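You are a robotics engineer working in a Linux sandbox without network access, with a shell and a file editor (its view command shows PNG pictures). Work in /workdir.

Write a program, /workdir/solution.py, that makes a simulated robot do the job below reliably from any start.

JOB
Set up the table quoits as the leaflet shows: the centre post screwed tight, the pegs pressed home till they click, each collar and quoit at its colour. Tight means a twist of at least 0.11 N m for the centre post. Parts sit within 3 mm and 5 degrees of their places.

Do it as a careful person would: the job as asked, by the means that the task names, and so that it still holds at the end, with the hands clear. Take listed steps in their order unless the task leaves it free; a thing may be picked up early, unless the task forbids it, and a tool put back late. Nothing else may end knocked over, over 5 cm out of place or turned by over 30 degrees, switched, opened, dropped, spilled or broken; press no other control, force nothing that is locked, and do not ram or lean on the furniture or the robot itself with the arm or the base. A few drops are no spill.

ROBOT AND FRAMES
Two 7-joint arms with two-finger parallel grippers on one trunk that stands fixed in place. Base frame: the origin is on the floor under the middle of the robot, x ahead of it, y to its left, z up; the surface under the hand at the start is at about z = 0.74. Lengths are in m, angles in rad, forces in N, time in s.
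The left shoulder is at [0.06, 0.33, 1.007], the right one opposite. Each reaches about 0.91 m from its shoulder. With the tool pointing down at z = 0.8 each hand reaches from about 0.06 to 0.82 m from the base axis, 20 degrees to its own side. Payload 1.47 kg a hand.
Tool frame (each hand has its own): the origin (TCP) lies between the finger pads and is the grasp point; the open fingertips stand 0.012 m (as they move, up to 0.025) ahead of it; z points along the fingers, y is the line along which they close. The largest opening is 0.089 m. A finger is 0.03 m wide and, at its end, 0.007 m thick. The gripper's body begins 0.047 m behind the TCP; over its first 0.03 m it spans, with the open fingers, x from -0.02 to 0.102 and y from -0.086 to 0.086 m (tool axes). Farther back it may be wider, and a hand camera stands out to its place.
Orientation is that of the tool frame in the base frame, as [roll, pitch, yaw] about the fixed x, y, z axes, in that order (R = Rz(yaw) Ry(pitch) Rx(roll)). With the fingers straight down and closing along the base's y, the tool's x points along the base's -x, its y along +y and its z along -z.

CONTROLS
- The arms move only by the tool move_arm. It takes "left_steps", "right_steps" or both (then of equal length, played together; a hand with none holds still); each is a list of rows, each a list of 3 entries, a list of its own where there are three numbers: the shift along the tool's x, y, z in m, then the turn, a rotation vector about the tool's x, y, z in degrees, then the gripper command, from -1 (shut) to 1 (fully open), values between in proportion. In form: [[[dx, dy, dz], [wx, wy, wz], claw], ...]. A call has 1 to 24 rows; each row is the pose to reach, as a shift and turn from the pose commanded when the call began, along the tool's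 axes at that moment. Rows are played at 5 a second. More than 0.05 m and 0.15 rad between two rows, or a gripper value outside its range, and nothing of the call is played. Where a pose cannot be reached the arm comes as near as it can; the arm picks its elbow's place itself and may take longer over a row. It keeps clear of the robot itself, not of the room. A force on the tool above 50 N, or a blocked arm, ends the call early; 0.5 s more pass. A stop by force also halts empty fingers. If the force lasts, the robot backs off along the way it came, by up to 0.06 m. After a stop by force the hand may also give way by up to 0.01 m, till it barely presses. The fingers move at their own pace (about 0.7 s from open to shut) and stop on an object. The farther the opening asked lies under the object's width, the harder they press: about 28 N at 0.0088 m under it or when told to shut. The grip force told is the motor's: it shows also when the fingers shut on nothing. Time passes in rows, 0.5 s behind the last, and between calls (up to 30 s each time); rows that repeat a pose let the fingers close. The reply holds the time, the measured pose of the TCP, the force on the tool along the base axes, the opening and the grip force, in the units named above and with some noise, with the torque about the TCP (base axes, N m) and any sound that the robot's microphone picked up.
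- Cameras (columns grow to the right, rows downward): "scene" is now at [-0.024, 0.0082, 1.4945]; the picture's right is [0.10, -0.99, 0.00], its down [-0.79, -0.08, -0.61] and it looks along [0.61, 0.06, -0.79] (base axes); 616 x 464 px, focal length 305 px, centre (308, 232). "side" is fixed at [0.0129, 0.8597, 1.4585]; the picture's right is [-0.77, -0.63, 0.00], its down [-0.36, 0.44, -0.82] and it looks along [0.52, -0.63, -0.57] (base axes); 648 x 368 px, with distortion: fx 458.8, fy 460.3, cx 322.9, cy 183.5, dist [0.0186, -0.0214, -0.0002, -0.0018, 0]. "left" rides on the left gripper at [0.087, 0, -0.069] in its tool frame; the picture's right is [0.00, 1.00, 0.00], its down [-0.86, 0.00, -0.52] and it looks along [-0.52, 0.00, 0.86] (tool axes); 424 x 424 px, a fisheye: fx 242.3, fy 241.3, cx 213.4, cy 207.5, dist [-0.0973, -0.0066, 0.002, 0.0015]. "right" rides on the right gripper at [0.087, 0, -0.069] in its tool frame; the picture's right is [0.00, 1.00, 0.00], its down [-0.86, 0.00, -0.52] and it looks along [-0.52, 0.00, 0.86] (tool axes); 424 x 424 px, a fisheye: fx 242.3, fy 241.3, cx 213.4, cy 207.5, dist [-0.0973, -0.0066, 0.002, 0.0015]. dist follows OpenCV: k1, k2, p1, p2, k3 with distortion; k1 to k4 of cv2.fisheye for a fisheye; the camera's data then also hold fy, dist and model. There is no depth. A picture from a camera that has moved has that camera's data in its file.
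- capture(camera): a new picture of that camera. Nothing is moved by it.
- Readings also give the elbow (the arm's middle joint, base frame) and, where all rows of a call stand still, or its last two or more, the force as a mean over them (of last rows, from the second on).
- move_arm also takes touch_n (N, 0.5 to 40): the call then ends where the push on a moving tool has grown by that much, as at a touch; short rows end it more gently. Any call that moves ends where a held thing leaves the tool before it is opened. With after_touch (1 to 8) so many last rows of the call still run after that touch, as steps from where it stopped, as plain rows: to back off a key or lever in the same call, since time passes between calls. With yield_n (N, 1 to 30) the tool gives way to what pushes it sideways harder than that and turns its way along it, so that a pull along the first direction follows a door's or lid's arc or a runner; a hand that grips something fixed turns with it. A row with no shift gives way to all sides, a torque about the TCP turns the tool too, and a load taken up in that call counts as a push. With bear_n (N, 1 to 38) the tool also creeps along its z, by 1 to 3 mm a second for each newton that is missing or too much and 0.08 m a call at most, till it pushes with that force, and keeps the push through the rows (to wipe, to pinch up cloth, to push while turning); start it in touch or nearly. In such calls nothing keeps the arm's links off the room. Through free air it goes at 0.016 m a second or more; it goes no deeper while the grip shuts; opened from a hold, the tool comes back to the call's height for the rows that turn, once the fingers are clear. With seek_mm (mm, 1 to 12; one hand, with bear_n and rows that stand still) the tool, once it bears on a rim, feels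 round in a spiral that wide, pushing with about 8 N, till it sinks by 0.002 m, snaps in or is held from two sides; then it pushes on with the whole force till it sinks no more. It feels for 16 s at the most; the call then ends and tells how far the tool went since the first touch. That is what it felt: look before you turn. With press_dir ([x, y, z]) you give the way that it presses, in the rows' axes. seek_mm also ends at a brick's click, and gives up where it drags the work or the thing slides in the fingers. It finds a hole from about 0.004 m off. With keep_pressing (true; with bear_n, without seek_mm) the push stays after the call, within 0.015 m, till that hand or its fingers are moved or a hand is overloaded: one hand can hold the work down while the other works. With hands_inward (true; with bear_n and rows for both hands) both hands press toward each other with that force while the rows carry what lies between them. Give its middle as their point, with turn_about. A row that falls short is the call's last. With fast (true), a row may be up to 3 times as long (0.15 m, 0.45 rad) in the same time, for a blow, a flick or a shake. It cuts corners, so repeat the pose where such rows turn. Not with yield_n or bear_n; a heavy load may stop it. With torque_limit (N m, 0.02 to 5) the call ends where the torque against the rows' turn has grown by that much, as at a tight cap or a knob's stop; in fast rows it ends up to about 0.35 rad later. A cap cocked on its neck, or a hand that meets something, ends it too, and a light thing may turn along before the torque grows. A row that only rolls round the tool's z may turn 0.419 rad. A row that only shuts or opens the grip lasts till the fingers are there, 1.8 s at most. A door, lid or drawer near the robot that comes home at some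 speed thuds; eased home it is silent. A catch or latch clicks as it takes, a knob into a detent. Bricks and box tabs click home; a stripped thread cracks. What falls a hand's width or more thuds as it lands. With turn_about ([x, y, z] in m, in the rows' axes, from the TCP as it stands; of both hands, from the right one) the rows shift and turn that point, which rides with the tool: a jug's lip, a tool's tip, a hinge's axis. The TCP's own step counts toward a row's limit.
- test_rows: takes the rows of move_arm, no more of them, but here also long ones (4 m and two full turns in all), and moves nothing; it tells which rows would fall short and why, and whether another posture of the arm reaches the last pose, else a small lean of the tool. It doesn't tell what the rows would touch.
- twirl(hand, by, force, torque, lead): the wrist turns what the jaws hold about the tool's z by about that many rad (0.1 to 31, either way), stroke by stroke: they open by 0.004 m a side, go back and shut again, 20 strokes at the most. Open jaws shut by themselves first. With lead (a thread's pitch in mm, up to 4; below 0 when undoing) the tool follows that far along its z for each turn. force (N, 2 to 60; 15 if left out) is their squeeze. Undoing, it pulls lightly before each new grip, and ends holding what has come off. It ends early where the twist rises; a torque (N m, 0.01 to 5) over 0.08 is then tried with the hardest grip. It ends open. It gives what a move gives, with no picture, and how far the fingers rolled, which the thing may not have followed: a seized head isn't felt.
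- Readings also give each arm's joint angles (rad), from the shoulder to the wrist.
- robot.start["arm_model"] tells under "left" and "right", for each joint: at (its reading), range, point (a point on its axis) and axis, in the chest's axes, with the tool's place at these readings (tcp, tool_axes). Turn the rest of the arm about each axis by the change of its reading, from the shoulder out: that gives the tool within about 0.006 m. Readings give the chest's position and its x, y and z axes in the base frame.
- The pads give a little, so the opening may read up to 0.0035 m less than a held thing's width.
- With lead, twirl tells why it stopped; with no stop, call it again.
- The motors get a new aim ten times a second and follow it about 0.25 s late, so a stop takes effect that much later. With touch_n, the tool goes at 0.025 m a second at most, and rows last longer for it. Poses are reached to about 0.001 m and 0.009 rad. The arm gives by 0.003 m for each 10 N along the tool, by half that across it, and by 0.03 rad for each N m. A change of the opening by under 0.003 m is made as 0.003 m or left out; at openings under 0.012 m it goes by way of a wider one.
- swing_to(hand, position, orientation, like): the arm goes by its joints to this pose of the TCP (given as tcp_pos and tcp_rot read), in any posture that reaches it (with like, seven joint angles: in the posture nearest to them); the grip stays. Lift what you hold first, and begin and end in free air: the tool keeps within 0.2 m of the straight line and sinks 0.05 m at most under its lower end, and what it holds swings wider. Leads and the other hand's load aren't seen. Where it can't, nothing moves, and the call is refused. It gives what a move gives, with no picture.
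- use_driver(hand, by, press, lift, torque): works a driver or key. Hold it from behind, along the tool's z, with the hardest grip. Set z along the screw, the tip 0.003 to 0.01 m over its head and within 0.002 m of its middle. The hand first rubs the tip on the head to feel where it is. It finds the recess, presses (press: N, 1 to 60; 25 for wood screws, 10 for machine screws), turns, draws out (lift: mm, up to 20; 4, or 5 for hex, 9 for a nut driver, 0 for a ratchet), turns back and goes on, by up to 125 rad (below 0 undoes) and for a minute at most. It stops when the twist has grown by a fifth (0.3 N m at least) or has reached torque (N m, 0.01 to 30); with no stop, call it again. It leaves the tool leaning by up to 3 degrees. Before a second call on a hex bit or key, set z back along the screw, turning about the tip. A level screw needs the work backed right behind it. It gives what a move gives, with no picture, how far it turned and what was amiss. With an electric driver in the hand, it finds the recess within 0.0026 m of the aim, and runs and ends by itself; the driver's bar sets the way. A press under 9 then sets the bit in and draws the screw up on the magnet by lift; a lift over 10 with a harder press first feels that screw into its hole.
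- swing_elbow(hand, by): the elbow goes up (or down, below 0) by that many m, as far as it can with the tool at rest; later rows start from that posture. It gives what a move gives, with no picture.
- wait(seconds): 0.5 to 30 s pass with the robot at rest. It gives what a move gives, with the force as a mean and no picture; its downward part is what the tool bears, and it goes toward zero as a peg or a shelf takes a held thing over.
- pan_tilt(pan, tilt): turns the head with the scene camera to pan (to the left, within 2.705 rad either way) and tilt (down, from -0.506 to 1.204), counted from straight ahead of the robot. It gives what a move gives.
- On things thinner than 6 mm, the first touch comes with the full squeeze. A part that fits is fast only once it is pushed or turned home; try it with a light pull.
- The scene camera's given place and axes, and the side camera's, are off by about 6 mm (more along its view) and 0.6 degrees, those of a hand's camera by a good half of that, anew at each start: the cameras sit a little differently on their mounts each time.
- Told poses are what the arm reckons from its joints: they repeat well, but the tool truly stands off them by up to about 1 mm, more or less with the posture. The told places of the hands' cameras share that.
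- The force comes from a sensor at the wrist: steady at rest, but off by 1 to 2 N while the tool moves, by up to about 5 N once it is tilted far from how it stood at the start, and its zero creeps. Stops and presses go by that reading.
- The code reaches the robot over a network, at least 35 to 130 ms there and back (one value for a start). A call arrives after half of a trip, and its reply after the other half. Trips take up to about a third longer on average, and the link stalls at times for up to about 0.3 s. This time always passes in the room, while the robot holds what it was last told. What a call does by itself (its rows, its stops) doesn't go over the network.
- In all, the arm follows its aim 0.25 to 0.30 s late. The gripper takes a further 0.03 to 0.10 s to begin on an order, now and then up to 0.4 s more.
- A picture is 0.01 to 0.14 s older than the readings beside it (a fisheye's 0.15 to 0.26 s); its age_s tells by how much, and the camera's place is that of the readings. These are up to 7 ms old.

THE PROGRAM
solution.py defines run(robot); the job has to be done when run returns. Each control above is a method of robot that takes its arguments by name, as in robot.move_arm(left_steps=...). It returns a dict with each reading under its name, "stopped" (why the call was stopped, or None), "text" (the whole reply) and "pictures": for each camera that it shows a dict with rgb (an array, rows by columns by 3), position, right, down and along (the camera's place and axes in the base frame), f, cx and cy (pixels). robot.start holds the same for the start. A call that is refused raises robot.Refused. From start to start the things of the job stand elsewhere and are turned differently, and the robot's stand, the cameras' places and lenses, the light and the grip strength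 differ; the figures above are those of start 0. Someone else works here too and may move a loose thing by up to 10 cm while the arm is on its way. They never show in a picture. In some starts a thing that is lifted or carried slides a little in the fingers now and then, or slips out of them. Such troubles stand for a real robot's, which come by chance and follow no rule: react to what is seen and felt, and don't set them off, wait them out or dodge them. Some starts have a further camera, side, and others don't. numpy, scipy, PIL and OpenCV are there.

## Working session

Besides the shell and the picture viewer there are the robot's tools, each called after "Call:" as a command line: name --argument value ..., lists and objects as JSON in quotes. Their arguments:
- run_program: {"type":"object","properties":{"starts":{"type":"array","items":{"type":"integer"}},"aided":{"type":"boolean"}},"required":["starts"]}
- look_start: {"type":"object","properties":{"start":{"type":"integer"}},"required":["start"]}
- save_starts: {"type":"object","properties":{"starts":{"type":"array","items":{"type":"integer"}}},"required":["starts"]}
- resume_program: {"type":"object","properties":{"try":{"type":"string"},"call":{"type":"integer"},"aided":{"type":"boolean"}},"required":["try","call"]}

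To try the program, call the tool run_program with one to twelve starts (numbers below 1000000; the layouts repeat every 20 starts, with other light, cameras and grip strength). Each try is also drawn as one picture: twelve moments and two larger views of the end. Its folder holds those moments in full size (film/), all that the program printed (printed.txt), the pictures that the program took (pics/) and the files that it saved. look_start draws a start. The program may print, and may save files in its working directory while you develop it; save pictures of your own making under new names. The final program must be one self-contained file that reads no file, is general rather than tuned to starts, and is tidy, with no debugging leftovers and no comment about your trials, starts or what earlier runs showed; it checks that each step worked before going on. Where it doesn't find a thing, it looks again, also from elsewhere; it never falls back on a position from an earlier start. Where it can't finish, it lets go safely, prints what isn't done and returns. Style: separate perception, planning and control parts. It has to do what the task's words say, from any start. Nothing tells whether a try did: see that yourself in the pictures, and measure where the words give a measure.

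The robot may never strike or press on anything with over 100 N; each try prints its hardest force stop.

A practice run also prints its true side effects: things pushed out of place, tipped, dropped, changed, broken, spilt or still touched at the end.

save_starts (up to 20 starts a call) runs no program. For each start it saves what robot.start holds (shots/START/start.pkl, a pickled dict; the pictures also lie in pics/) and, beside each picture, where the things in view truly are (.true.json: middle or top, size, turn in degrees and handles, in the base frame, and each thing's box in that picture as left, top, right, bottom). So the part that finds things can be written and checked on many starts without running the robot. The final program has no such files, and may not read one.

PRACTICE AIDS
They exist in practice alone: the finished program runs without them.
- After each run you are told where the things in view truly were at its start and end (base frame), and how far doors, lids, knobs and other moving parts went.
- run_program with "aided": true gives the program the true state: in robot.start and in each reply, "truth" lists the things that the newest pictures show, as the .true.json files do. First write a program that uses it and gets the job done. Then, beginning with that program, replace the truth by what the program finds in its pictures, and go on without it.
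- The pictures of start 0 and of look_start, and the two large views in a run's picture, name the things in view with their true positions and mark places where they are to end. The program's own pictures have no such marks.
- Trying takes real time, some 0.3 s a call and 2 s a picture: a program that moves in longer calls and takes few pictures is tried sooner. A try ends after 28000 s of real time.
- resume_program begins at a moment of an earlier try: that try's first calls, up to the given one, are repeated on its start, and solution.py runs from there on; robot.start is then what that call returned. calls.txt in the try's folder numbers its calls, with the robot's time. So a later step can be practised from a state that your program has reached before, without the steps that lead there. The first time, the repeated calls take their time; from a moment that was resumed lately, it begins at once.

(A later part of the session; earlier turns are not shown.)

```bash
cd /workdir && cat src/55_skills.py src/60_job.py; cat debug.py; cat build.sh
```

```text
# ----------------------------------------------------------------------------
# Control: looking round, fetching and carrying
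# ----------------------------------------------------------------------------

# Where the cameras look, as (x, y, tilt). The slanting views show the sticks clear of their rack.
DOWN, SLANT = CAMERA_TILT, CAMERA_TILT + 0.26
SURVEY = {"right": [(0.56, -0.38, DOWN), (0.56, -0.1, DOWN)],
          "left": [(0.6, 0.57, DOWN), (0.54, 0.5, SLANT), (0.62, 0.37, DOWN), (0.54, 0.25, SLANT), (0.56, 0.13, DOWN)]}
WIDER_SURVEY = {"right": [(0.48, -0.52, DOWN), (0.7, -0.45, DOWN), (0.68, -0.2, DOWN), (0.54, -0.2, SLANT), (0.52, 0.03, SLANT)],
                "left": [(0.48, 0.7, DOWN), (0.72, 0.66, DOWN), (0.76, 0.45, DOWN), (0.66, 0.22, DOWN), (0.45, 0.35, DOWN)]}


class Handler:
    """Both arms at the table, and what they know of it."""

    def __init__(self, robot):
        self.link = Link(robot)
        self.arms = {hand: Arm(self.link, hand) for hand in HANDS}
        self.scene = Scene()

    def _go(self, arm, pose):
        load = carried(inverse(arm.on_part), arm.part.shape.spheres) if arm.part else NO_SPHERES
        arm.follow(route(arm.hand, arm.coordinates, pose, arm.opening, self.scene.spheres(arm.part), load))

    def park(self, arm):
        pose = hand_pose((0.36, 1.6 * SHOULDER[arm.hand][1], 1.0), 0.0)
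        if distance(arm.pose, pose) > 0.02:
            self._go(arm, pose)

    def travel(self, arm, pose):
        """Take a hand over everything to a pose, with the other one out of the way."""
        for other in self.arms.values():
            if other is not arm:
                self.park(other)
        self._go(arm, pose)

    def rise(self, arm, height):
        arm.move(within_reach(arm.hand, shifted(arm.pose, height * UP)))

    def holder(self, part):
        return next((arm for arm in self.arms.values() if arm.part is part), None)

    def look_at(self, arm, point, height, heading, tilt):
        """A view of a point; None where the hand cannot go."""
        pose = viewpoint(self.scene, arm.hand, np.asarray(point), height, heading, tilt)
        if pose is None:
            return None
        if arm.part is None:
            arm.asked = FULL_OPENING
        self.travel(arm, pose)
        return arm.look()

    def overview(self, spots):
        views = [self.look_at(self.arms[hand], (x, y, TABLE), 1.04, 0.0, tilt) for hand in spots for x, y, tilt in spots[hand]]
        return [view for view in views if view]

    def calibrate(self, arm):
        """Learn how a hand's camera sits from views of the lower bar all round."""
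        for _ in range(3):
            middle = self.scene.cross.pose[:3, 3]
            ways = ((0.96, 1.6, 0.0), (0.96, 0.0, CAMERA_TILT), (0.95, 0.0, 0.0), (0.96, -1.6, 0.0), (0.99, -2.4, 0.0))
            views = [self.look_at(arm, middle, height, bearing(arm.hand, middle) + heading, tilt) for height, heading, tilt in ways]
            views = [view for view in views if view]
            if len(views) >= 3:
                mount, pose, match = calibrate(views, self.scene.cross.shape, self.scene.cross.pose)
                if match > 0.6:
                    arm.camera.mount = mount
                    self.scene.move_cross(pose)
                    return
            self.scene.find_cross(Plan(self.overview({arm.hand: [(*middle[:2], DOWN)]})))
        raise Setback("the %s camera's views of the lower bar do not agree" % arm.hand)

    def get_bearings(self):
        """Find the leaflet, the trays and the lower bar, calibrate the cameras, and find the parts."""
        for arm in self.arms.values():
            self.park(arm)
        views = self.overview(SURVEY)
        if not self.scene.find_cross(Plan(views)):
            views += self.overview(WIDER_SURVEY)
            if not self.scene.find_cross(Plan(views)):
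                raise Setback("the lower bar is not in sight")
        self.scene.read_surroundings(Plan(views))
        for arm in self.arms.values():
            self.calibrate(arm)
        plan = Plan(views)
        self.scene.read_surroundings(plan)
        self.scene.find_parts(plan)

    def survey(self, wanted=()):
        """Find the cross and the loose parts anew; look from more places if one of those wanted is missing."""
        views = []
        for spots in (SURVEY, WIDER_SURVEY):
            views += self.overview(spots)
            plan = Plan(views)
            found = self.scene.find_cross(plan)
            self.scene.find_parts(plan)
            if found and all(part.pose is not None for part in wanted):
                break
        self.scene.read_surroundings(plan)
        if not found:
            raise Setback("the cross is not in sight")

    def _track(self, arm, part):
        if not self.scene.track(part, arm.look()):
            raise Setback("the %s is not where it was" % part.name)

    def fetch(self, part, choose):
        """Pick a part up by the grasp that choose(hands) gives, and lift it; gives the arm."""
        def hover(height):
            return within_reach(arm.hand, shifted(part.pose @ grasp.on_part, height * UP))

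        grasp = choose(HANDS)
        arm = self.arms[grasp.hand]
        arm.asked = FULL_OPENING
        high = OVERHEAD - lowest_point(part.pose @ grasp.on_part, grasp.opening, NO_SPHERES)
        self.travel(arm, hover(max(high, 0.07)))
        self._track(arm, part)
        grasp = choose([arm.hand])
        if grasp is None:
            raise Setback("the %s hand cannot take the %s" % (arm.hand, part.name))
        arm.set_opening(grasp.opening)
        self.travel(arm, hover(0.03))
        self._track(arm, part)
        goal = part.pose @ grasp.on_part
        arm.move(hover(0.022))
        part.missed.append(goal)
        if arm.feel(goal, 4):
            if arm.pose[2, 3] > goal[2, 3] + 0.003:
                raise Setback("the fingers touched something above the %s" % part.name)
            arm.step(0.001 * UP)
        arm.grip(part)
        arm.move(shifted(arm.pose, 0.02 * UP))
        part.missed.pop()
        return arm

    def check_grip(self, arm, view):
        """Take note of where a view shows the held part in the fingers."""
        part = arm.part
        fit = Fit(part.shape, arm.held_pose, [view], (0.002, 0.0002, 0.001, 0.003, 0.03, 0.003), reach=5)
        self.note_grip(arm, fit)

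    def note_grip(self, arm, fit):
        pass

    def hover(self, arm, seat, heights):
        """Bring the held part down to each height above its seat on the cross, looking at both every time.

        Gives the hand's pose for letting go.
        """
        part, scene = arm.part, self.scene
        way = placing(scene, part, arm.hand, arm.on_part, scene.cross.pose @ seat)
        if way is None:
            raise Setback("the %s hand cannot bring the %s to its place" % (arm.hand, part.name))

        def goal(height=0.0):
            return shifted(scene.cross.pose @ seat @ frame(turn=way.spin * UP) @ arm.on_part, height * UP)

        for height in heights:
            if height == heights[0]:
                self.travel(arm, within_reach(arm.hand, goal(height)))
            else:
                arm.move(goal(height))
            view = arm.look()
            self.check_grip(arm, view)
            if not scene.track_cross([view]):
                raise Setback("the cross is not where it was")
        arm.trim(goal(heights[-1]))
        return goal(way.drop)

    def let_go(self, arm, height):
        arm.release(arm.opening + 0.012)
        self.rise(arm, height)

    def put_down(self, arm, place):
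        """Lay the held part on the table at a pose."""
        part = arm.part
        way = placing(self.scene, part, arm.hand, arm.on_part, place)
        if way is None:
            raise Setback("the %s hand cannot put the %s down" % (arm.hand, part.name))
        goal = place @ frame(turn=way.spin * UP) @ arm.on_part
        self.travel(arm, shifted(goal, 0.03 * UP))
        arm.feel(shifted(goal, -0.003 * UP), 4)
        self.let_go(arm, 0.06)
        part.pose = place


# ----------------------------------------------------------------------------
# The job
# ----------------------------------------------------------------------------

ATTEMPTS = 6


def seat_on_deck(colour, shape, sunk=0.0):
    return frame((*SEATS[colour], Bar.height / 2 + shape.height / 2 - sunk))


class Job(Handler):
    def height_over(self, arm, seat):
        return arm.held_pose[2, 3] - (self.scene.cross.pose @ seat)[2, 3]

    def overhead(self, part, seat):
        """How high over its seat a part clears everything."""
        return OVERHEAD - (self.scene.cross.pose @ seat)[2, 3] + part.shape.height / 2

    def relay(self, part, target):
        """Put a part down where a hand can take it on to its target."""
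        scene = self.scene
        lying_at = part.pose
        for place in resting_places(scene, part)[:60:5]:
            part.pose = place
            onward = transfer(scene, part, target)
            part.pose = lying_at
            for skews in ((0.0,), np.radians([-8, 8, -14, 14])) if onward else ():
                def choose(hands):
                    return transfer(scene, part, place, hands, skews=skews)

                if choose(HANDS):
                    return self.put_down(self.fetch(part, choose), place)
        raise Setback("no hand can take the %s" % part.name)

    def take(self, part, seat):
        """The arm that holds a part so that it can bring it to its seat."""
        def choose(hands):
            return transfer(self.scene, part, self.scene.cross.pose @ seat, hands)

        if part.held:
            return self.holder(part)
        if part.pose is None:
            raise Setback("the %s is not in sight" % part.name)
        if choose(HANDS) is None:
            self.relay(part, self.scene.cross.pose @ seat)
        return self.fetch(part, choose)

    def lower_into(self, arm, seat, goal, entered):
        """Lower the held part until it is at most so high above its seat; feel round where it meets a rim."""
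        arm.feel(shifted(goal, -0.002 * UP), 4)
        if self.height_over(arm, seat) > entered:
            arm.seek(4, 8)
        if self.height_over(arm, seat) > entered:
            raise Setback("the %s did not go in" % arm.part.name)

    def confirm(self, arm, part):
        """Look whether a part that was let go is at its seat."""
        view = arm.look()
        if not self.scene.track_cross([view]):
            raise Setback("the cross is not where it was")
        fit = self.scene.fit_seated(part, [view])
        return fit

    def lay_upper_bar(self):
        part, seat = self.scene.upper, np.eye(4)
        arm = self.take(part, seat)
        self.lower_into(arm, seat, self.hover(arm, seat, (0.08, 0.031)), 0.003)
        self.let_go(arm, 0.08)
        self.scene.fix(part, seat)
        self.confirm(arm, part)

    def stand_post(self):
        part, seat = self.scene.post, seat_on_deck("white", POST)
        arm = self.take(part, seat)
        self.lower_into(arm, seat, self.hover(arm, seat, (0.07, 0.022)), 0.008)
        self.let_go(arm, 0.03)
        self.scene.fix(part, seat)
        self.confirm(arm, part)

    def tighten(self, arm, room):
        """Turn the gripped post on in small steps; gives the twist that it has borne."""
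        twists = [0.0]
        for _ in range(int(room / 0.07)):
            arm.step(roll=0.07)
            twists.append(arm.steady_twist())
            if twists[-1] > 1.6 * TIGHT or (len(twists) > 7 and max(twists[-4:]) < max(twists[:-4]) + 0.005):
                break
        return max(twists)

    def screw_post(self):
        """Turn the post stroke by stroke, bearing down on it so that the cross stays put."""
        scene, post = self.scene, self.scene.post
        arm = min(self.arms.values(), key=lambda arm: strain(arm.hand, post.pose @ hand_on(POST, 0.0, 0.0)))
        heading = bearing(arm.hand, post.pose[:3, 3]) + 2.3
        on_post = hand_on(POST, heading, 0.0)
        arm.asked = 0.04
        self.travel(arm, shifted(on_post, post.pose[:3, 3] + 0.05 * UP))
        if not scene.track_cross([arm.look()]):
            raise Setback("the cross is not where it was")
        start = shifted(on_post, post.pose[:3, 3])
        arm.move(shifted(start, 0.03 * UP))
        if arm.feel(start, 4):
            raise Setback("the fingers touched something above the centre post")
        for _ in range(12):
            arm.set_opening(0.0)
            if abs(arm.opening - POST.width) > 0.005:
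                raise Setback("the fingers did not meet the centre post")
            arm.bear(10)
            twist = 0.0
            if arm.roll(4.6, torque_limit=0.08):
                arm.bear(10)
                twist = self.tighten(arm, arm.coordinates[3] - heading + 5.0)
            arm.bear(0)
            arm.set_opening(0.034)
            if twist > 1.35 * TIGHT:
                self.rise(arm, 0.05)
                return self.confirm(arm, post)
            arm.roll(arm.coordinates[3] - heading)
            arm.move(start)
        raise Setback("the centre post does not get tight")

    def press(self, arm, deepest):
        """Push straight down until there is a click; True if there was one."""
        clicks, rest = self.link.clicks, arm.force
        for _ in range(20):
            force = arm.force - rest
            if self.link.clicks > clicks or force[2] > 40 or arm.pose[2, 3] < deepest:
                break
            arm.step((*0.00015 * force[:2], -0.003 if force[2] < 32 else -0.0015))
        if self.link.clicks > clicks:
            arm.step(-0.002 * UP)
        arm.bear(0)
        return self.link.clicks > clicks

    def insert_peg(self, colour):
        scene, seat = self.scene, seat_on_deck(colour, PEG, TENON)
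        pegs = [peg for peg in scene.pegs if peg.seat is None]
        part = min(pegs, key=lambda peg: (not peg.held, peg.pose is None or distance(peg.pose, scene.cross.pose)))
        arm = self.take(part, seat)
        goal = self.hover(arm, seat, (self.overhead(part, seat), TENON + 0.008))
        self.lower_into(arm, seat, goal, TENON - 0.0015)
        clicked = self.press(arm, goal[2, 3] - 0.004)
        self.let_go(arm, 0.04)
        scene.fix(part, seat)
        self.confirm(arm, part)
        if not clicked:
            print("no click")

    def thread_ring(self, part, colour):
        seat = seat_on_deck(colour, part.shape)
        arm = self.take(part, seat)
        goal = self.hover(arm, seat, (self.overhead(part, seat),))
        arm.feel(shifted(goal, 0.0005 * UP), 4)
        if arm.pose[2, 3] > goal[2, 3] + 0.004:
            raise Setback("the %s met something on its way down" % part.name)
        self.let_go(arm, 0.085)
        self.scene.fix(part, seat)
        self.confirm(arm, part)

    def withdraw(self):
        """Take both hands straight up from whatever they were doing."""
        for arm in self.arms.values():
            arm.aim = arm.pose
            if arm.part is None and arm.asked == 0:
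                arm.set_opening(arm.opening + 0.012)
            load = carried(inverse(arm.on_part), arm.part.shape.spheres) if arm.part else NO_SPHERES
            height = OVERHEAD - lowest_point(arm.pose, arm.opening, load)
            if height > 0:
                self.rise(arm, height)

    def persist(self, step, wanted=()):
        """Do a step; after a setback, look round and try again."""
        for attempt in range(ATTEMPTS):
            try:
                if attempt:
                    self.withdraw()
                    self.survey(wanted)
                return step()
            except Setback as setback:
                print("Setback: %s." % setback)
        raise Setback("it failed %d times" % ATTEMPTS)

    def work(self):
        scene = self.scene
        self.get_bearings()
        self.persist(self.lay_upper_bar, [scene.upper])
        self.persist(self.stand_post, [scene.post])
        self.persist(self.screw_post)
        for colour in ("blue", "green", "yellow", "red"):
            self.persist(lambda: self.insert_peg(colour), scene.pegs)
        for rings in (scene.collars, scene.quoits):
            for colour, part in rings.items():
                self.persist(lambda: self.thread_ring(part, colour), [part])
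        for arm in self.arms.values():
            self.park(arm)


def run(robot):
    Job(robot).work()


# ---- dev wrapper (not in the final file) ----
import pickle as _pickle, time as _time, traceback as _tb
np.set_printoptions(precision=4, suppress=True, linewidth=220)
_LOG = []; _TR = []; _STATE = {}
def _ps(T): return 'None' if T is None else '%s y%.1f l%.1f' % (T[:3, 3], np.degrees(yaw_of(T)), np.degrees(lean_of(T)))
def tr(*a):
    _TR.append('%d t%.0f ' % (len(_LOG), _STATE.get('t', 0)) + ' '.join(str(x) for x in a))
    if _STATE.get('echo'): print(_TR[-1])
def _true(name, pose):
    T = _STATE.get('truth') or []
    key = {'lower bar': 'lower cross', 'upper bar': 'upper cross'}.get(name, name)
    c = [t for t in T if key in t['name']]
    if not c or pose is None: return ''
    t = min(c, key=lambda t: np.linalg.norm(np.array(t['centre']) - pose[:3, 3]))
    e = (pose[:3, 3] - t['centre']) * 1000 + (0, 0, 7 * (name == 'lower bar'))
    return '| err %s y%s T%s' % (np.round(e, 1), t['yaw'], t['tilt'])
class _Rec:
    def __init__(s, robot): s._r = robot; s.start = robot.start; s.Refused = robot.Refused
    def __getattr__(s, name):
        def f(**k):
            try: r = getattr(s._r, name)(**k)
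            except s.Refused as e:
                _LOG.append((name, k, str(e))); raise
            q = dict(r); q['pictures'] = {c: {a: b for a, b in p.items() if a != 'rgb'} for c, p in r.get('pictures', {}).items()}
            _LOG.append((name, k, q))
            if 't' in r: _STATE['t'] = r['t']
            if name == 'capture' and 'truth' in r: _STATE['truth'] = r['truth']['things'] if isinstance(r['truth'], dict) else r['truth']
            ex = [l[:110] for l in r['text'].split('\n') if not l.startswith(('t:', 'left_', 'right_', 'chest', 'head', 'left joints', 'right joints', 'taken'))]
            if name == 'wait': tr('     . wait', r['left_force'], r['left_torque'], r['right_force'], ex or '')
            if name == 'move_arm':
                h = 'left' if 'left_steps' in k else 'right'
                opts = {a: b for a, b in k.items() if not a.endswith('steps') and a != 'press_dir'}
                F = np.array(r[h + '_force'])
                if ex or opts or np.linalg.norm(F) > 2.5 or len(k[h + '_steps']) in (1, 3):
                    tr('     .', h[0], opts or '', r[h + '_tcp_pos'], 'F', r[h + '_force'], 'Tz', r[h + '_torque'][2], 'w', r[h + '_gripper_width'], ex or '')
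            return r
        return f
def _wrap(owner, name, after=None, before=None):
    f = getattr(owner, name) if owner else globals()[name]
    def g(*a, **k):
        if before: before(*a, **k)
        t = _time.process_time(); r = f(*a, **k)
        _STATE['dt'] = _time.process_time() - t
        if after: after(r, *a, **k)
        return r
    setattr(owner, name, g) if owner else globals().__setitem__(name, g)
_Fit0 = Fit.__init__
def _fit(self, *a, **k):
    _Fit0(self, *a, **k); _STATE['fit'] = self
Fit.__init__ = _fit
def _m(): f = _STATE['fit']; return 'm%.2f/%d' % (f.match, f.expected)
_wrap(Scene, 'track_cross', lambda r, s, *a, **k: tr('  cross', r, _ps(s.cross.pose), _m(), _true('lower bar', s.cross.pose)))
_wrap(Scene, 'track', lambda r, s, p, v: tr('  track', p.name, r, _ps(p.pose), _m(), len(p.views), _true(p.name, p.pose)))
_wrap(Scene, 'find_parts', lambda r, s, plan: [tr('  found', p.name, _ps(p.pose)) for p in s.loose()] + [tr('  dt %.1f' % _STATE['dt'])])
_wrap(Scene, 'read_surroundings', lambda r, s, plan: tr('  leaflet', s.leaflet[:, :3].min(0, initial=9), s.leaflet[:, :3].max(0, initial=-9), 'trays %.3f' % (s.trays.sum() * Plan.cell ** 2)))
_wrap(Scene, 'fit_seated', lambda f, s, p, v: tr('  seated', p.name, np.round((f.pose - p.pose)[:3, 3] * 1000, 1), 'l%.1f' % np.degrees(lean_of(f.pose)), _m(), _true(p.name, f.pose)))
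_wrap(None, 'calibrate', lambda r, v, *a: tr('  calib', len(v), np.round(r[0][:3, 3] * 1000, 1), np.round(Rotation.from_matrix(r[0][:3, :3]).as_rotvec() * 1000, 1), _ps(r[1]), '%.2f' % r[2], _true('lower bar', r[1])))
_wrap(None, 'transfer', lambda g, s, p, *a, **k: tr('  transfer', p.name, g and (g.hand, np.round(coordinates(p.pose @ g.on_part, 0), 3), round(g.opening, 3), round(g.cost, 2)), 'dt %.1f' % _STATE['dt']))
_wrap(Handler, 'note_grip', None, lambda s, arm, f: tr('  held', arm.part.name, np.round((inverse(arm.held_pose) @ f.pose)[:3, 3] * 1000, 1), np.round(np.degrees(Rotation.from_matrix((inverse(arm.held_pose) @ f.pose)[:3, :3]).as_rotvec()), 1), 'm%.2f/%d' % (f.match, f.expected), 'nominal', _true(arm.part.name, arm.held_pose), 'at', np.round(arm.coordinates, 2)))
for _n in ('fetch', 'put_down', 'survey', 'relay', 'screw_post', 'press', 'tighten'):
    _wrap(Job, _n, None, (lambda n: lambda s, *a, **k: tr(n.upper(), *[x.name for x in a if isinstance(x, Part)]))(_n))
_S0 = Setback.__init__
def _sb(self, *a): _S0(self, *a); tr('SETBACK', *a)
Setback.__init__ = _sb
_J0 = Job.__init__
def _j(self, r): _J0(self, r); _STATE['job'] = self
Job.__init__ = _j
_run = run
def run(robot):
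    try: _run(_Rec(robot))
    except Exception: print(_tb.format_exc()[-900:])
    finally:
        print('calls', len(_LOG), 't', _STATE.get('t'), 'cpu %.0f' % _time.process_time())
        open('trace.txt', 'w').write('\n'.join(_TR) + '\n')
        _pickle.dump(({k: v for k, v in robot.start.items() if k != 'pictures'}, _LOG), open('log.pkl', 'wb'))
#!/bin/bash
# ./build.sh lib | dev | final
cd /workdir; cat src/[0-9]*.py > lib.py; cat lib.py debug.py > dbg.py
[ "$1" = dev ] && cp dbg.py solution.py; [ "$1" = final ] && cp lib.py solution.py
python3 -c "import lib, dbg"
```

```bash
cd /workdir && ls runs/014_start23 && wc runs/014_start23/trace.txt && grep -n "SCREW_POST" runs/014_start23/trace.txt; sed -n '/SCREW_POST/,$p' runs/014_start23/trace.txt | grep -v found | cut -c1-190 | head -150
```

```text
calls.txt
film
film.png
log.pkl
pics
printed.txt
solution.py
trace.txt
  358  5239 28968 runs/014_start23/trace.txt
58:80 t154 SCREW_POST
80 t154 SCREW_POST
83 t160   cross True [0.655  0.1011 0.75  ] y0.2 l0.0 m0.83/374 | err [-0.   0.1 -0. ] y-90.0 T0
85 t164      . l {'touch_n': 4} [0.6549, 0.1008, 0.829] F [0.1, 0.0, -0.2] Tz 0.0 w 0.0397 
86 t165      . l  [0.6549, 0.1008, 0.8291] F [0.1, 0.1, -0.3] Tz 0.0 w 0.018 
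87 t167      . l  [0.6552, 0.1007, 0.829] F [-1.8, 1.3, 5.5] Tz 0.01 w 0.018 
88 t168      . l  [0.6555, 0.1005, 0.8289] F [-3.4, 1.9, 8.6] Tz 0.01 w 0.018 
89 t173      . l {'torque_limit': 0.08} [0.6555, 0.1002, 0.8282] F [-1.4, 0.3, 6.9] Tz 0.02 w 0.018 
90 t174      . l  [0.6555, 0.1002, 0.8282] F [0.1, -0.2, 2.5] Tz 0.02 w 0.018 
91 t175      . l  [0.6553, 0.1005, 0.8282] F [0.4, -1.7, 2.0] Tz 0.01 w 0.018 
92 t177      . l  [0.6553, 0.1006, 0.8282] F [0.1, -0.5, 0.2] Tz 0.01 w 0.018 
93 t178      . l  [0.6552, 0.1006, 0.8281] F [-0.2, -0.3, -0.2] Tz 0.01 w 0.0336 
96 t183      . l  [0.6547, 0.1006, 0.8285] F [0.5, -0.3, -0.3] Tz 0.0 w 0.018 
97 t184      . l  [0.6554, 0.1006, 0.8283] F [-0.4, 0.7, 3.8] Tz -0.01 w 0.018 
98 t186      . l  [0.6558, 0.1004, 0.8282] F [-3.4, 2.1, 8.6] Tz -0.01 w 0.018 
99 t191      . l {'torque_limit': 0.08} [0.6563, 0.1004, 0.8273] F [0.6, 1.1, 7.2] Tz 0.02 w 0.018 
100 t192      . l  [0.6558, 0.1005, 0.8273] F [1.7, -0.9, 2.3] Tz -0.01 w 0.018 
101 t193      . l  [0.6552, 0.1004, 0.8275] F [1.1, 0.2, 2.3] Tz 0.0 w 0.018 
102 t194      . l  [0.6552, 0.1004, 0.8275] F [0.5, -0.4, 0.1] Tz 0.0 w 0.018 
103 t195      . l  [0.6551, 0.1004, 0.8274] F [-0.1, -0.2, -0.2] Tz 0.0 w 0.0336 
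106 t201      . l  [0.6548, 0.1006, 0.8291] F [0.2, -0.2, -0.6] Tz -0.01 w 0.0177 
107 t202      . l  [0.6552, 0.1006, 0.8289] F [-1.8, 0.0, 5.3] Tz 0.01 w 0.0177 
108 t203      . l  [0.6553, 0.1006, 0.8289] F [-3.1, 0.8, 8.6] Tz 0.01 w 0.0177 
109 t209      . l {'torque_limit': 0.08} [0.6552, 0.1003, 0.828] F [-2.5, 0.2, 8.6] Tz 0.02 w 0.0177 
110 t210      . l  [0.655, 0.1007, 0.828] F [0.0, -1.0, 2.2] Tz -0.02 w 0.0177 
111 t211      . l  [0.6549, 0.1007, 0.828] F [0.0, -0.7, 0.1] Tz -0.01 w 0.0177 
112 t212      . l  [0.6549, 0.1008, 0.8279] F [0.1, -0.1, -0.5] Tz 0.0 w 0.0336 
115 t218      . l  [0.6551, 0.1009, 0.8292] F [-0.1, -0.4, -0.4] Tz 0.0 w 0.018 
116 t219      . l  [0.6554, 0.1008, 0.8291] F [-2.5, 1.1, 5.5] Tz 0.0 w 0.018 
117 t220      . l  [0.6559, 0.101, 0.829] F [-4.0, 1.4, 8.5] Tz -0.01 w 0.018 
118 t225      . l {'torque_limit': 0.08} [0.6558, 0.1006, 0.8281] F [-1.8, 0.0, 7.8] Tz 0.01 w 0.018 
119 t226      . l  [0.6558, 0.1007, 0.8281] F [0.6, -1.7, 2.2] Tz 0.01 w 0.018 
120 t227      . l  [0.6555, 0.1011, 0.8281] F [0.5, -2.1, 2.0] Tz -0.02 w 0.018 
121 t229      . l  [0.6554, 0.1012, 0.8282] F [0.0, -0.7, 0.0] Tz -0.02 w 0.018 
122 t230      . l  [0.6552, 0.1013, 0.8291] F [0.1, -0.2, -0.3] Tz 0.0 w 0.0336 
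125 t235      . l  [0.6551, 0.1016, 0.829] F [0.1, -0.5, -0.5] Tz 0.01 w 0.018 
126 t236      . l  [0.6554, 0.1015, 0.8289] F [-2.4, 1.0, 5.7] Tz 0.0 w 0.018 
127 t238      . l  [0.6553, 0.1015, 0.8289] F [-2.7, 1.5, 8.1] Tz -0.02 w 0.018 
128 t243      . l {'torque_limit': 0.08} [0.6555, 0.101, 0.828] F [-1.2, 1.2, 7.1] Tz 0.01 w 0.018 
129 t244      . l  [0.6555, 0.101, 0.828] F [-1.4, 0.3, 3.0] Tz 0.02 w 0.018 
130 t245      . l  [0.6551, 0.1011, 0.828] F [-0.2, -0.1, 0.0] Tz -0.01 w 0.018 
131 t246      . l  [0.6551, 0.1011, 0.828] F [0.1, -0.4, -0.4] Tz 0.0 w 0.0336 
134 t252      . l  [0.6553, 0.1014, 0.829] F [0.2, -0.1, -0.4] Tz -0.02 w 0.018 
135 t253      . l  [0.6555, 0.1013, 0.8289] F [-2.6, 1.2, 5.5] Tz 0.0 w 0.018 
136 t254      . l  [0.6555, 0.1013, 0.8289] F [-2.6, 1.9, 8.0] Tz -0.01 w 0.018 
137 t255      . l  [0.6555, 0.1013, 0.8289] F [-3.7, 2.4, 9.6] Tz 0.0 w 0.018 
138 t259      . l {'torque_limit': 0.08} [0.6559, 0.1005, 0.8287] F [0.2, 0.3, -0.5] Tz 0.04 w 0.018 ['stopped in row 12 (left hand): the torque grew by the amount asked; the commanded pose 
139 t260      . l  [0.656, 0.1005, 0.8287] F [-2.8, 1.8, 6.0] Tz 0.02 w 0.018 
140 t261      . l  [0.6562, 0.1003, 0.8287] F [-4.1, 2.3, 8.8] Tz 0.0 w 0.018 
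140 t261 TIGHTEN
141 t263      . l  [0.6572, 0.0998, 0.8287] F [-3.4, 0.8, 8.3] Tz 0.11 w 0.018 
142 t264      . wait [-3.2, 0.9, 8.2] [0.08, 0.15, 0.11] [0.5, -0.1, 0.5] 
143 t265      . wait [-3.2, 0.8, 8.4] [0.09, 0.11, 0.08] [0.3, 0.0, 0.5] 
144 t266      . wait [-2.9, 0.7, 8.2] [0.09, 0.15, 0.08] [0.5, -0.1, 0.4] 
145 t267      . wait [-2.9, 0.7, 8.2] [0.09, 0.17, 0.07] [0.4, -0.2, 0.4] 
146 t268      . l  [0.6572, 0.0998, 0.8287] F [-1.1, 0.3, 8.0] Tz 0.15 w 0.018 
147 t269      . wait [-1.5, 0.5, 7.9] [0.07, 0.07, 0.12] [0.3, -0.1, 0.5] 
148 t270      . wait [-1.2, 0.3, 7.9] [0.09, 0.09, 0.1] [0.4, -0.1, 0.5] 
149 t271      . wait [-1.3, 0.5, 8.1] [0.07, 0.08, 0.07] [0.1, -0.1, 0.4] 
150 t272      . wait [-1.4, 0.3, 8.0] [0.09, 0.07, 0.08] [0.4, -0.1, 0.6] 
151 t274      . l  [0.6574, 0.0998, 0.8286] F [-1.7, 0.4, 7.8] Tz 0.15 w 0.018 
152 t275      . wait [-1.7, 0.5, 7.9] [0.1, -0.04, 0.11] [0.6, -0.1, 0.5] 
153 t276      . wait [-1.5, 0.2, 7.5] [0.14, -0.02, 0.12] [0.4, -0.1, 0.5] 
154 t277      . wait [-1.4, 0.6, 7.7] [0.07, -0.08, 0.08] [0.3, -0.2, 0.5] 
155 t278      . wait [-1.1, 0.4, 7.6] [0.08, 0.08, 0.12] [0.3, 0.0, 0.6] 
156 t279      . l  [0.6577, 0.0996, 0.8285] F [-1.8, 1.0, 8.0] Tz 0.09 w 0.018 
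157 t280      . wait [-1.7, 0.6, 7.8] [-0.02, 0.1, 0.1] [0.2, -0.2, 0.7] 
158 t281      . wait [-2.1, 1.0, 7.8] [-0.02, 0.03, 0.02] [0.4, -0.2, 0.6] 
159 t282      . wait [-1.5, 1.0, 7.7] [-0.04, 0.17, 0.06] [0.1, -0.2, 0.5] 
160 t284      . wait [-1.1, 0.6, 7.8] [-0.04, 0.17, 0.1] [0.4, -0.2, 0.5] 
161 t285      . l  [0.658, 0.0994, 0.8282] F [-2.0, 0.8, 7.8] Tz 0.13 w 0.018 
162 t286      . wait [-1.9, 0.5, 7.7] [0.03, 0.0, 0.09] [0.4, -0.1, 0.7] 
163 t287      . wait [-2.2, 0.8, 7.9] [0.0, 0.05, 0.07] [0.5, -0.2, 0.5] 
164 t288      . wait [-1.6, 0.6, 7.6] [-0.01, -0.02, 0.09] [0.2, -0.3, 0.6] 
165 t289      . wait [-1.9, 0.9, 7.8] [0.01, -0.02, -0.01] [0.4, 0.0, 0.6] 
166 t290      . l  [0.6583, 0.0992, 0.828] F [-1.6, 0.8, 7.4] Tz 0.11 w 0.018 
167 t291      . wait [-1.8, 0.6, 7.6] [0.03, 0.02, 0.08] [0.5, -0.2, 0.7] 
168 t292      . wait [-1.6, 0.5, 7.5] [0.05, 0.0, 0.06] [0.5, -0.3, 0.5] 
169 t293      . wait [-1.9, 1.0, 8.0] [0.02, 0.09, 0.02] [0.5, -0.1, 0.4] 
170 t294      . wait [-1.2, 0.5, 7.6] [-0.02, 0.07, 0.12] [0.4, 0.0, 0.8] 
171 t296      . l  [0.658, 0.0995, 0.8278] F [-0.1, -0.6, 5.4] Tz 0.19 w 0.0177 
172 t297      . wait [-0.2, -0.3, 5.5] [-0.12, 0.08, 0.11] [0.4, -0.2, 0.4] 
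173 t298      . wait [0.0, -0.5, 4.9] [-0.14, -0.04, 0.12] [0.3, 0.0, 0.6] 
174 t299      . wait [-0.5, -0.2, 6.1] [-0.06, 0.08, 0.01] [0.5, -0.2, 0.6] 
175 t300      . wait [0.2, -0.5, 5.1] [-0.14, 0.12, 0.14] [0.4, -0.3, 0.8] 
176 t301      . l  [0.6578, 0.0996, 0.8278] F [1.5, -1.2, 2.4] Tz 0.07 w 0.0177 
177 t302      . l  [0.6577, 0.0996, 0.8278] F [1.6, -0.8, 2.2] Tz 0.03 w 0.0177 
178 t304      . l  [0.6572, 0.0998, 0.8279] F [1.7, -0.9, 1.8] Tz 0.04 w 0.0177 
179 t305      . l  [0.656, 0.1004, 0.8273] F [0.0, -0.1, -0.6] Tz 0.0 w 0.0336 
182 t309      . l  [0.6555, 0.1015, 0.8289] F [0.3, 0.1, -0.2] Tz 0.0 w 0.0177 
183 t310      . l  [0.6558, 0.1014, 0.8289] F [-1.6, 0.8, 5.0] Tz 0.07 w 0.0177 
184 t312      . l  [0.656, 0.1013, 0.8288] F [-4.2, 2.1, 8.8] Tz -0.02 w 0.0177 
185 t312      . l {'torque_limit': 0.08} [0.6562, 0.1001, 0.8282] F [-0.4, -0.9, -0.5] Tz -0.01 w 0.018 ['stopped in row 2 (left hand): the torque grew by the amount asked; the commanded pos
186 t314      . l  [0.6567, 0.1002, 0.8281] F [-2.6, 0.7, 5.3] Tz 0.04 w 0.018 
187 t315      . l  [0.6572, 0.1002, 0.8284] F [-4.6, 1.6, 8.6] Tz 0.0 w 0.018 
187 t315 TIGHTEN
188 t316      . l  [0.6578, 0.1002, 0.8283] F [-2.0, 0.3, 7.7] Tz 0.12 w 0.018 
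189 t317      . wait [-1.8, 0.4, 7.3] [-0.05, 0.06, 0.09] [0.5, 0.1, 0.7] 
190 t318      . wait [-2.2, 0.5, 7.6] [-0.03, 0.04, 0.06] [0.4, -0.1, 0.8] 
191 t319      . wait [-1.8, 0.6, 7.3] [-0.07, 0.01, 0.06] [0.3, -0.1, 0.6] 
192 t320      . wait [-2.5, 0.8, 8.0] [-0.02, 0.12, 0.02] [0.6, -0.3, 0.7] 
193 t322      . l  [0.658, 0.1004, 0.8281] F [-1.4, 0.9, 7.2] Tz 0.08 w 0.018 
194 t323      . wait [-1.0, 0.5, 7.0] [0.04, 0.15, 0.09] [0.3, -0.1, 0.7] 
195 t324      . wait [-1.2, 0.6, 7.4] [0.04, 0.18, 0.06] [0.4, -0.2, 0.5] 
196 t325      . wait [-2.2, 1.3, 7.9] [0.06, 0.1, -0.03] [0.3, -0.2, 0.7] 
197 t326      . wait [-1.5, 1.0, 7.4] [0.03, 0.0, -0.01] [0.4, -0.2, 0.5] 
198 t327      . l  [0.6582, 0.1001, 0.8279] F [-1.1, 0.5, 7.4] Tz 0.15 w 0.0177 
199 t328      . wait [-1.4, 0.6, 7.2] [-0.07, 0.09, 0.09] [0.4, -0.2, 0.5] 
200 t329      . wait [-1.8, 1.1, 8.0] [-0.05, 0.25, 0.04] [0.4, 0.1, 0.6] 
201 t330      . wait [-1.0, 0.6, 6.7] [-0.1, 0.03, 0.07] [0.3, -0.2, 0.5] 
202 t332      . wait [-0.2, 0.5, 6.3] [-0.17, 0.1, 0.13] [0.4, -0.1, 0.7] 
203 t333      . l  [0.6583, 0.1005, 0.8278] F [-0.5, 0.0, 5.8] Tz 0.16 w 0.018 
204 t334      . wait [0.5, -0.6, 4.7] [-0.11, 0.15, 0.2] [0.4, -0.2, 0.6] 
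205 t335      . wait [0.6, -0.3, 5.2] [-0.11, 0.31, 0.18] [0.4, -0.2, 0.4] 
206 t336      . wait [-0.9, 0.1, 6.0] [-0.02, 0.08, 0.04] [0.3, -0.2, 0.4] 
207 t337      . wait [-0.1, -0.1, 6.2] [-0.05, 0.38, 0.06] [0.3, -0.2, 0.6] 
208 t338      . l  [0.6584, 0.1007, 0.8276] F [2.3, -0.1, 3.7] Tz 0.13 w 0.018 
209 t339      . wait [0.0, 1.1, 6.3] [0.03, 0.16, -0.05] [0.5, -0.1, 0.6] 
210 t340      . wait [-0.1, 1.2, 6.2] [0.01, 0.18, -0.04] [0.2, -0.2, 0.5] 
211 t342      . wait [0.3, 0.8, 5.2] [-0.02, -0.02, 0.0] [0.3, -0.2, 0.5] 
212 t343      . wait [1.5, 0.4, 5.0] [-0.06, 0.35, 0.04] [0.5, -0.1, 0.6] 
213 t344      . l  [0.6583, 0.1006, 0.8273] F [-0.8, 0.5, 5.5] Tz 0.13 w 0.018 
214 t345      . wait [-0.5, 0.2, 4.9] [-0.03, 0.0, 0.12] [0.4, -0.4, 0.5] 
215 t346      . wait [-0.8, 0.5, 5.5] [-0.03, 0.18, 0.06] [0.4, -0.2, 0.7] 
216 t347      . wait [-0.5, 0.5, 5.6] [-0.02, 0.22, 0.04] [0.4, -0.2, 0.5] 
217 t348      . wait [0.0, 0.3, 5.0] [-0.07, 0.06, 0.09] [0.3, -0.3, 0.4] 
218 t349      . l  [0.6585, 0.1009, 0.8272] F [0.7, 0.9, 5.5] Tz 0.12 w 0.018 
219 t350      . wait [1.0, 1.0, 5.3] [-0.07, 0.27, 0.12] [0.4, -0.2, 0.6] 
220 t352      . wait [1.1, 0.6, 5.0] [-0.05, 0.17, 0.13] [0.4, -0.4, 0.6] 
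221 t353      . wait [0.6, 0.9, 5.4] [-0.01, 0.11, 0.02] [0.3, -0.2, 0.7] 
222 t354      . wait [0.6, 1.0, 5.6] [-0.02, 0.32, 0.02] [0.5, -0.3, 0.6] 
223 t355      . l  [0.6587, 0.101, 0.8271] F [0.9, 1.7, 5.9] Tz 0.13 w 0.0177 
224 t356      . wait [0.5, 2.0, 6.5] [-0.01, 0.27, 0.08] [0.4, -0.2, 0.7] 
225 t357      . wait [0.5, 1.6, 6.1] [0.05, 0.12, 0.02] [0.5, -0.3, 0.7] 
226 t358      . wait [1.0, 1.8, 6.4] [-0.02, 0.35, 0.05] [0.5, -0.2, 0.6] 
227 t359      . wait [1.7, 1.1, 5.1] [-0.05, 0.16, 0.13] [0.4, -0.2, 0.6] 
228 t360      . l  [0.6577, 0.1007, 0.8273] F [1.9, 1.0, 3.2] Tz -0.01 w 0.0177 
229 t362      . l  [0.6566, 0.1006, 0.827] F [2.0, 0.4, 1.4] Tz 0.05 w 0.0177 
230 t363      . l  [0.6562, 0.1006, 0.8269] F [0.2, 0.2, -0.4] Tz 0.0 w 0.0336 
232 t365   cross True [0.655  0.0986 0.75  ] y4.6 l0.0 m0.84/366 | err [-1.   0.6 -0. ] y-86.0 T0
232 t365   seated centre post [ 0.3 -0.1 -0.3] l0.3 m0.75/146 | err [-0.6  0.5 -0.3] y-113.0 T0
232 t365   transfer peg ('left', array([0.701, 0.362, 0.81 , 0.873, 0.002, 0.001]), 0.026, np.float64(0.03)) dt 0.1
232 t365 FETCH peg
232 t365   transfer peg ('left', array([0.701, 0.362, 0.81 , 0.873, 0.002, 0.001]), 0.026, np.float64(0.03)) dt 0.1
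234 t368   track peg True [0.7015 0.3623 0.789 ] y0.0 l0.2 m0.91/278 3 | err [  1.5 -49.7   1. ] y-88.0 T0
234 t368   transfer peg ('left', array([0.702, 0.362, 0.811, 0.873, 0.004, 0.002]), 0.026, np.float64(0.03)) dt 0.1
235 t370      . l  [0.7015, 0.3628, 0.8841] F [0.1, 0.3, -0.6] Tz 0.0 w 0.0261 
237 t372   track peg True [0.7013 0.3624 0.7892] y0.0 l0.1 m0.95/279 3 | err [  1.3 -49.6   1.2] y-88.0 T0
239 t375      . l {'touch_n': 4} [0.7014, 0.3625, 0.8109] F [0.0, 0.2, -0.5] Tz 0.01 w 0.0261 
240 t376      . l  [0.7015, 0.3625, 0.8111] F [0.1, 0.2, -0.4] Tz 0.01 w 0.0139 
243 t383   held peg [-0.6  0.1 -0.4] [ 0.  -0.8 -0. ] m0.82/28 nominal | err [ -37.7 -403.   106.5] y-88.0 T0 at [ 0.66  0.01  0.92 -0.44 -0.   -0.  ]
```

```bash
cd /workdir && sed -n '/^243 t383/,$p' runs/014_start23/trace.txt | grep -v found | cut -c1-170 | head -120; cat runs/014_start23/printed.txt
```

```text
243 t383   held peg [-0.6  0.1 -0.4] [ 0.  -0.8 -0. ] m0.82/28 nominal | err [ -37.7 -403.   106.5] y-88.0 T0 at [ 0.66  0.01  0.92 -0.44 -0.   -0.  ]
243 t383   cross True [0.6546 0.0988 0.75  ] y4.6 l0.0 m0.91/333 | err [-1.4  0.8 -0. ] y-86.0 T0
245 t385   held peg [-0.9  0.1 -0.2] [0.  0.1 0. ] m0.80/30 nominal | err [ -38.3 -402.5   17.1] y-88.0 T0 at [ 0.66  0.01  0.83 -0.44 -0.   -0.  ]
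245 t385   cross True [0.6546 0.0989 0.75  ] y4.5 l0.0 m0.95/293 | err [-1.4  0.9 -0. ] y-86.0 T0
246 t387      . l {'touch_n': 4} [0.6619, 0.0092, 0.8142] F [0.2, 0.4, -0.8] Tz 0.0 w 0.0139 ['stopped in row 6 (left hand): the force on the tool changed by as much as w
246 t387 PRESS
247 t388      . l  [0.662, 0.0091, 0.814] F [-1.0, 1.2, 2.6] Tz 0.0 w 0.0139 
248 t390      . l  [0.6627, 0.0091, 0.813] F [-2.5, 2.1, 6.2] Tz 0.0 w 0.0139 
249 t391      . l  [0.6627, 0.0087, 0.8117] F [-2.1, 2.3, 8.0] Tz 0.0 w 0.0139 
250 t392      . l  [0.6624, 0.0088, 0.8092] F [-0.9, 1.2, 7.8] Tz 0.0 w 0.0139 ['heard: snap']
251 t393      . l  [0.6625, 0.0088, 0.8083] F [-1.8, 1.8, 9.8] Tz 0.01 w 0.0139 
252 t394      . l  [0.6625, 0.0088, 0.8083] F [1.4, -0.3, 2.8] Tz 0.0 w 0.0139 
253 t396      . l  [0.6622, 0.0089, 0.8083] F [2.0, -0.5, 2.0] Tz -0.02 w 0.0139 
254 t397      . l  [0.6616, 0.0092, 0.8086] F [0.5, 0.2, 2.1] Tz -0.02 w 0.0139 
255 t398      . l  [0.6616, 0.0091, 0.8086] F [0.3, 0.2, 0.2] Tz 0.0 w 0.0139 
256 t399      . l  [0.6616, 0.0091, 0.8086] F [0.2, 0.3, -0.4] Tz 0.0 w 0.0255 
258 t401   cross True [0.6545 0.1001 0.75  ] y4.1 l0.0 m0.97/311 | err [-0.5  1.1 -0. ] y-86.0 T0
258 t401   seated peg [-1.   0.2  1.1] l2.9 m1.00/92 | err [ -40.1 -401.5   -1.9] y-88.0 T0
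258 t401   transfer peg ('left', array([ 0.699,  0.412,  0.81 ,  0.872,  0.109, -0.088]), 0.026, np.float64(0.03)) dt 0.1
258 t401 FETCH peg
258 t401   transfer peg ('left', array([ 0.699,  0.412,  0.81 ,  0.872,  0.109, -0.088]), 0.026, np.float64(0.03)) dt 0.1
260 t405   track peg True [0.6997 0.4126 0.7889] y0.0 l0.2 m0.94/272 3 | err [-0.3  0.6  0.9] y-88.0 T0
260 t405   transfer peg ('left', array([ 0.699,  0.412,  0.811,  0.872,  0.11 , -0.088]), 0.026, np.float64(0.03)) dt 0.1
261 t407      . l  [0.6999, 0.4114, 0.8834] F [0.0, 0.6, -0.8] Tz -0.01 w 0.0261 
263 t409   track peg True [0.6995 0.4124 0.7893] y0.0 l0.2 m0.96/273 3 | err [-0.5  0.4  1.3] y-88.0 T0
265 t412      . l {'touch_n': 4} [0.6994, 0.4111, 0.8118] F [-0.3, 0.4, -0.5] Tz -0.01 w 0.0261 
266 t413      . l  [0.6992, 0.4111, 0.8107] F [0.2, 0.7, -0.5] Tz -0.01 w 0.0139 
269 t420   held peg [-0.2  0.   0. ] [ 0.  -0.2 -0. ] m0.88/26 nominal | err [0.  0.4 1.4] y-174.0 T0 at [ 0.74  0.11  0.92 -0.63 -0.08 -0.11]
269 t420   cross True [0.6541 0.1005 0.75  ] y4.1 l0.0 m0.87/255 | err [-0.9  1.5 -0. ] y-86.0 T0
271 t422   held peg [0.  0.1 0.1] [ 0.  -0.1 -0. ] m0.77/26 nominal | err [ 0.3 -0.3  1.5] y-174.0 T0 at [ 0.74  0.11  0.83 -0.63 -0.08 -0.11]
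271 t422   cross True [0.6541 0.1    0.75  ] y4.2 l0.0 m0.81/217 | err [-0.9  1.  -0. ] y-86.0 T0
272 t424      . l {'touch_n': 4} [0.743, 0.1071, 0.8141] F [-0.1, 0.5, -2.2] Tz -0.03 w 0.0139 ['stopped in row 6 (left hand): the force on the tool changed by as much as
272 t424 PRESS
273 t425      . l  [0.7434, 0.107, 0.8136] F [0.3, -0.9, 0.5] Tz 0.0 w 0.0139 
274 t426      . l  [0.7435, 0.107, 0.8136] F [-1.9, 0.4, 5.2] Tz -0.02 w 0.0139 
275 t427      . l  [0.7438, 0.1068, 0.8132] F [-3.0, 0.7, 7.6] Tz -0.02 w 0.0139 
276 t429      . l  [0.7437, 0.1068, 0.8125] F [-3.2, 1.3, 10.2] Tz -0.02 w 0.0139 
277 t430      . l  [0.7441, 0.1068, 0.8116] F [-3.4, 0.8, 12.7] Tz -0.02 w 0.0139 
278 t431      . l  [0.7441, 0.1066, 0.8112] F [-3.0, 1.3, 14.6] Tz -0.02 w 0.0139 
279 t432      . l  [0.7441, 0.1066, 0.8073] F [-2.7, 1.1, 13.8] Tz 0.0 w 0.0139 ['heard: snap']
280 t433      . l  [0.7441, 0.1066, 0.8073] F [-4.1, 1.7, 16.5] Tz -0.02 w 0.0139 
281 t435      . l  [0.744, 0.1066, 0.8073] F [1.6, -0.6, 5.8] Tz -0.01 w 0.0139 
282 t436      . l  [0.7433, 0.1069, 0.8072] F [2.2, -0.8, 2.7] Tz 0.01 w 0.0139 
283 t437      . l  [0.7425, 0.1073, 0.8075] F [2.3, -0.5, 2.2] Tz 0.01 w 0.0139 
284 t438      . l  [0.7423, 0.1073, 0.8075] F [2.5, 0.7, 2.0] Tz 0.0 w 0.0139 
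285 t439      . l  [0.7415, 0.1071, 0.8074] F [0.8, 0.6, 0.2] Tz 0.0 w 0.0139 
286 t440      . l  [0.7414, 0.107, 0.8074] F [0.1, 0.1, -0.4] Tz -0.01 w 0.0255 
288 t442   cross True [0.6518 0.1002 0.75  ] y4.2 l0.0 m0.82/239 | err [-1.2  0.2 -0. ] y-86.0 T0
288 t442   seated peg [-1.   0.8  0.9] l2.6 m1.00/96 | err [-2.4  0.6  0.9] y-174.0 T1
288 t442   transfer peg ('left', array([0.698, 0.462, 0.81 , 0.873, 0.003, 0.001]), 0.026, np.float64(0.02)) dt 0.1
288 t442 FETCH peg
288 t442   transfer peg ('left', array([0.698, 0.462, 0.81 , 0.873, 0.003, 0.001]), 0.026, np.float64(0.02)) dt 0.1
290 t447   track peg True [0.6981 0.4626 0.7892] y0.0 l0.3 m0.89/278 3 | err [0.1 0.6 1.2] y-88.0 T0
290 t447   transfer peg ('left', array([0.698, 0.462, 0.811, 0.873, 0.005, 0.001]), 0.026, np.float64(0.02)) dt 0.1
291 t449      . l  [0.6993, 0.4628, 0.8827] F [0.3, 0.0, -0.7] Tz 0.0 w 0.0261 
293 t450   track peg True [0.698  0.4624 0.7894] y0.0 l0.3 m0.89/277 3 | err [-0.   0.4  1.4] y-88.0 T0
295 t454      . l {'touch_n': 4} [0.6986, 0.4623, 0.8112] F [-0.2, 0.2, -0.4] Tz 0.0 w 0.0261 
296 t455      . l  [0.6987, 0.4623, 0.8113] F [0.0, 0.4, -0.4] Tz 0.0 w 0.0139 
298 t459      . l  [0.671, 0.3869, 0.9168] F [0.3, 0.3, -0.3] Tz 0.0 w 0.0 ['stopped in row 9 (left hand): the held thing left the tool; the commanded pose is now the mea
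298 t459 SETBACK the peg left the fingers
299 t460      . l  [0.6707, 0.3872, 0.9171] F [0.1, 0.4, -0.9] Tz 0.0 w 0.0119 
299 t460 SURVEY
308 t477      . l  [0.4499, 0.5, 0.9297] F [-1.0, 1.6, -1.8] Tz -0.19 w 0.0884 
315 t485   cross True [0.6519 0.0996 0.75  ] y4.2 l0.0 m0.84/363 | err [-1.1 -0.4 -0. ] y-86.0 T0
315 t485   dt 3.1
328 t518      . l  [0.4334, 0.6823, 0.9426] F [-0.2, 0.9, -1.7] Tz -0.08 w 0.0884 ['left hand out of reach, approached as far as the arm can: row 6 (row 6: joint 6, 7 at 
328 t518 SETBACK the left arm fell short by 0.020 m
328 t518 SURVEY
337 t536      . l  [0.4493, 0.5002, 0.9289] F [-0.7, 1.9, -1.9] Tz -0.22 w 0.0884 
344 t543   cross True [0.6519 0.0999 0.75  ] y4.3 l0.0 m0.83/366 | err [-1.1 -0.1 -0. ] y-86.0 T0
344 t543   dt 3.1
357 t574      . l  [0.4324, 0.6822, 0.9418] F [-0.6, 0.9, -1.4] Tz -0.08 w 0.0884 ['left hand out of reach, approached as far as the arm can: row 6 (row 6: joint 6, 7 at 
357 t574 SETBACK the left arm fell short by 0.021 m
357 t574 SURVEY
366 t591      . l  [0.4497, 0.4999, 0.9296] F [-0.7, 1.7, -1.7] Tz -0.19 w 0.0884 
373 t598   cross True [0.6521 0.0997 0.75  ] y4.3 l0.0 m0.86/365 | err [-0.9 -0.3 -0. ] y-86.0 T0
373 t598   dt 2.7
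386 t629      . l  [0.4346, 0.6843, 0.9411] F [-0.6, 0.7, -1.2] Tz -0.06 w 0.0887 ['left hand out of reach, approached as far as the arm can: row 7 (row 7: joint 6, 7 at 
386 t629 SETBACK the left arm fell short by 0.018 m
386 t629 SURVEY
395 t646      . l  [0.4498, 0.4999, 0.9296] F [-0.9, 1.8, -1.6] Tz -0.21 w 0.0884 
399 t651      . l  [0.4497, 0.2501, 0.9298] F [-1.0, 1.7, -1.7] Tz -0.19 w 0.0884 
402 t653   cross True [0.6519 0.0997 0.75  ] y4.2 l0.0 m0.86/363 | err [-1.1 -0.3 -0. ] y-86.0 T0
402 t653   dt 3.4
415 t685      . l  [0.4334, 0.6821, 0.9416] F [-0.6, 0.8, -0.7] Tz -0.06 w 0.0884 ['left hand out of reach, approached as far as the arm can: row 6 (row 6: joint 6, 7 at 
415 t685 SETBACK the left arm fell short by 0.020 m
415 t685 SURVEY
431 t709   cross True [0.6518 0.0997 0.75  ] y4.3 l0.0 m0.84/363 | err [-1.2 -0.3 -0. ] y-86.0 T0
431 t709   dt 2.9
444 t740      . l  [0.4342, 0.6845, 0.94] F [-1.0, 1.0, -0.3] Tz -0.08 w 0.0884 ['left hand out of reach, approached as far as the arm can: row 7 (row 7: joint 7 at its e
444 t740 SETBACK the left arm fell short by 0.018 m
444 t740 SETBACK it failed 6 times
Setback: the peg left the fingers.
Setback: the left arm fell short by 0.020 m.
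Setback: the left arm fell short by 0.021 m.
Setback: the left arm fell short by 0.018 m.
Setback: the left arm fell short by 0.020 m.
Setback: the left arm fell short by 0.018 m.
Traceback (most recent call last):
  File "solution.py", line 1673, in run
    try: _run(_Rec(robot))
         ~~~~^^^^^^^^^^^^^
  File "solution.py", line 1601, in run
    Job(robot).work()
    ~~~~~~~~~~~~~~~^^
  File "solution.py", line 1592, in work
    self.persist(lambda: self.insert_peg(colour), scene.pegs)
    ~~~~~~~~~~~~^^^^^^^^^^^^^^^^^^^^^^^^^^^^^^^^^^^^^^^^^^^^^
  File "solution.py", line 1583, in persist
    raise Setback("it failed %d times" % ATTEMPTS)
<run_path>.Setback: it failed 6 times

calls 444 t 740.4 cpu 59
```

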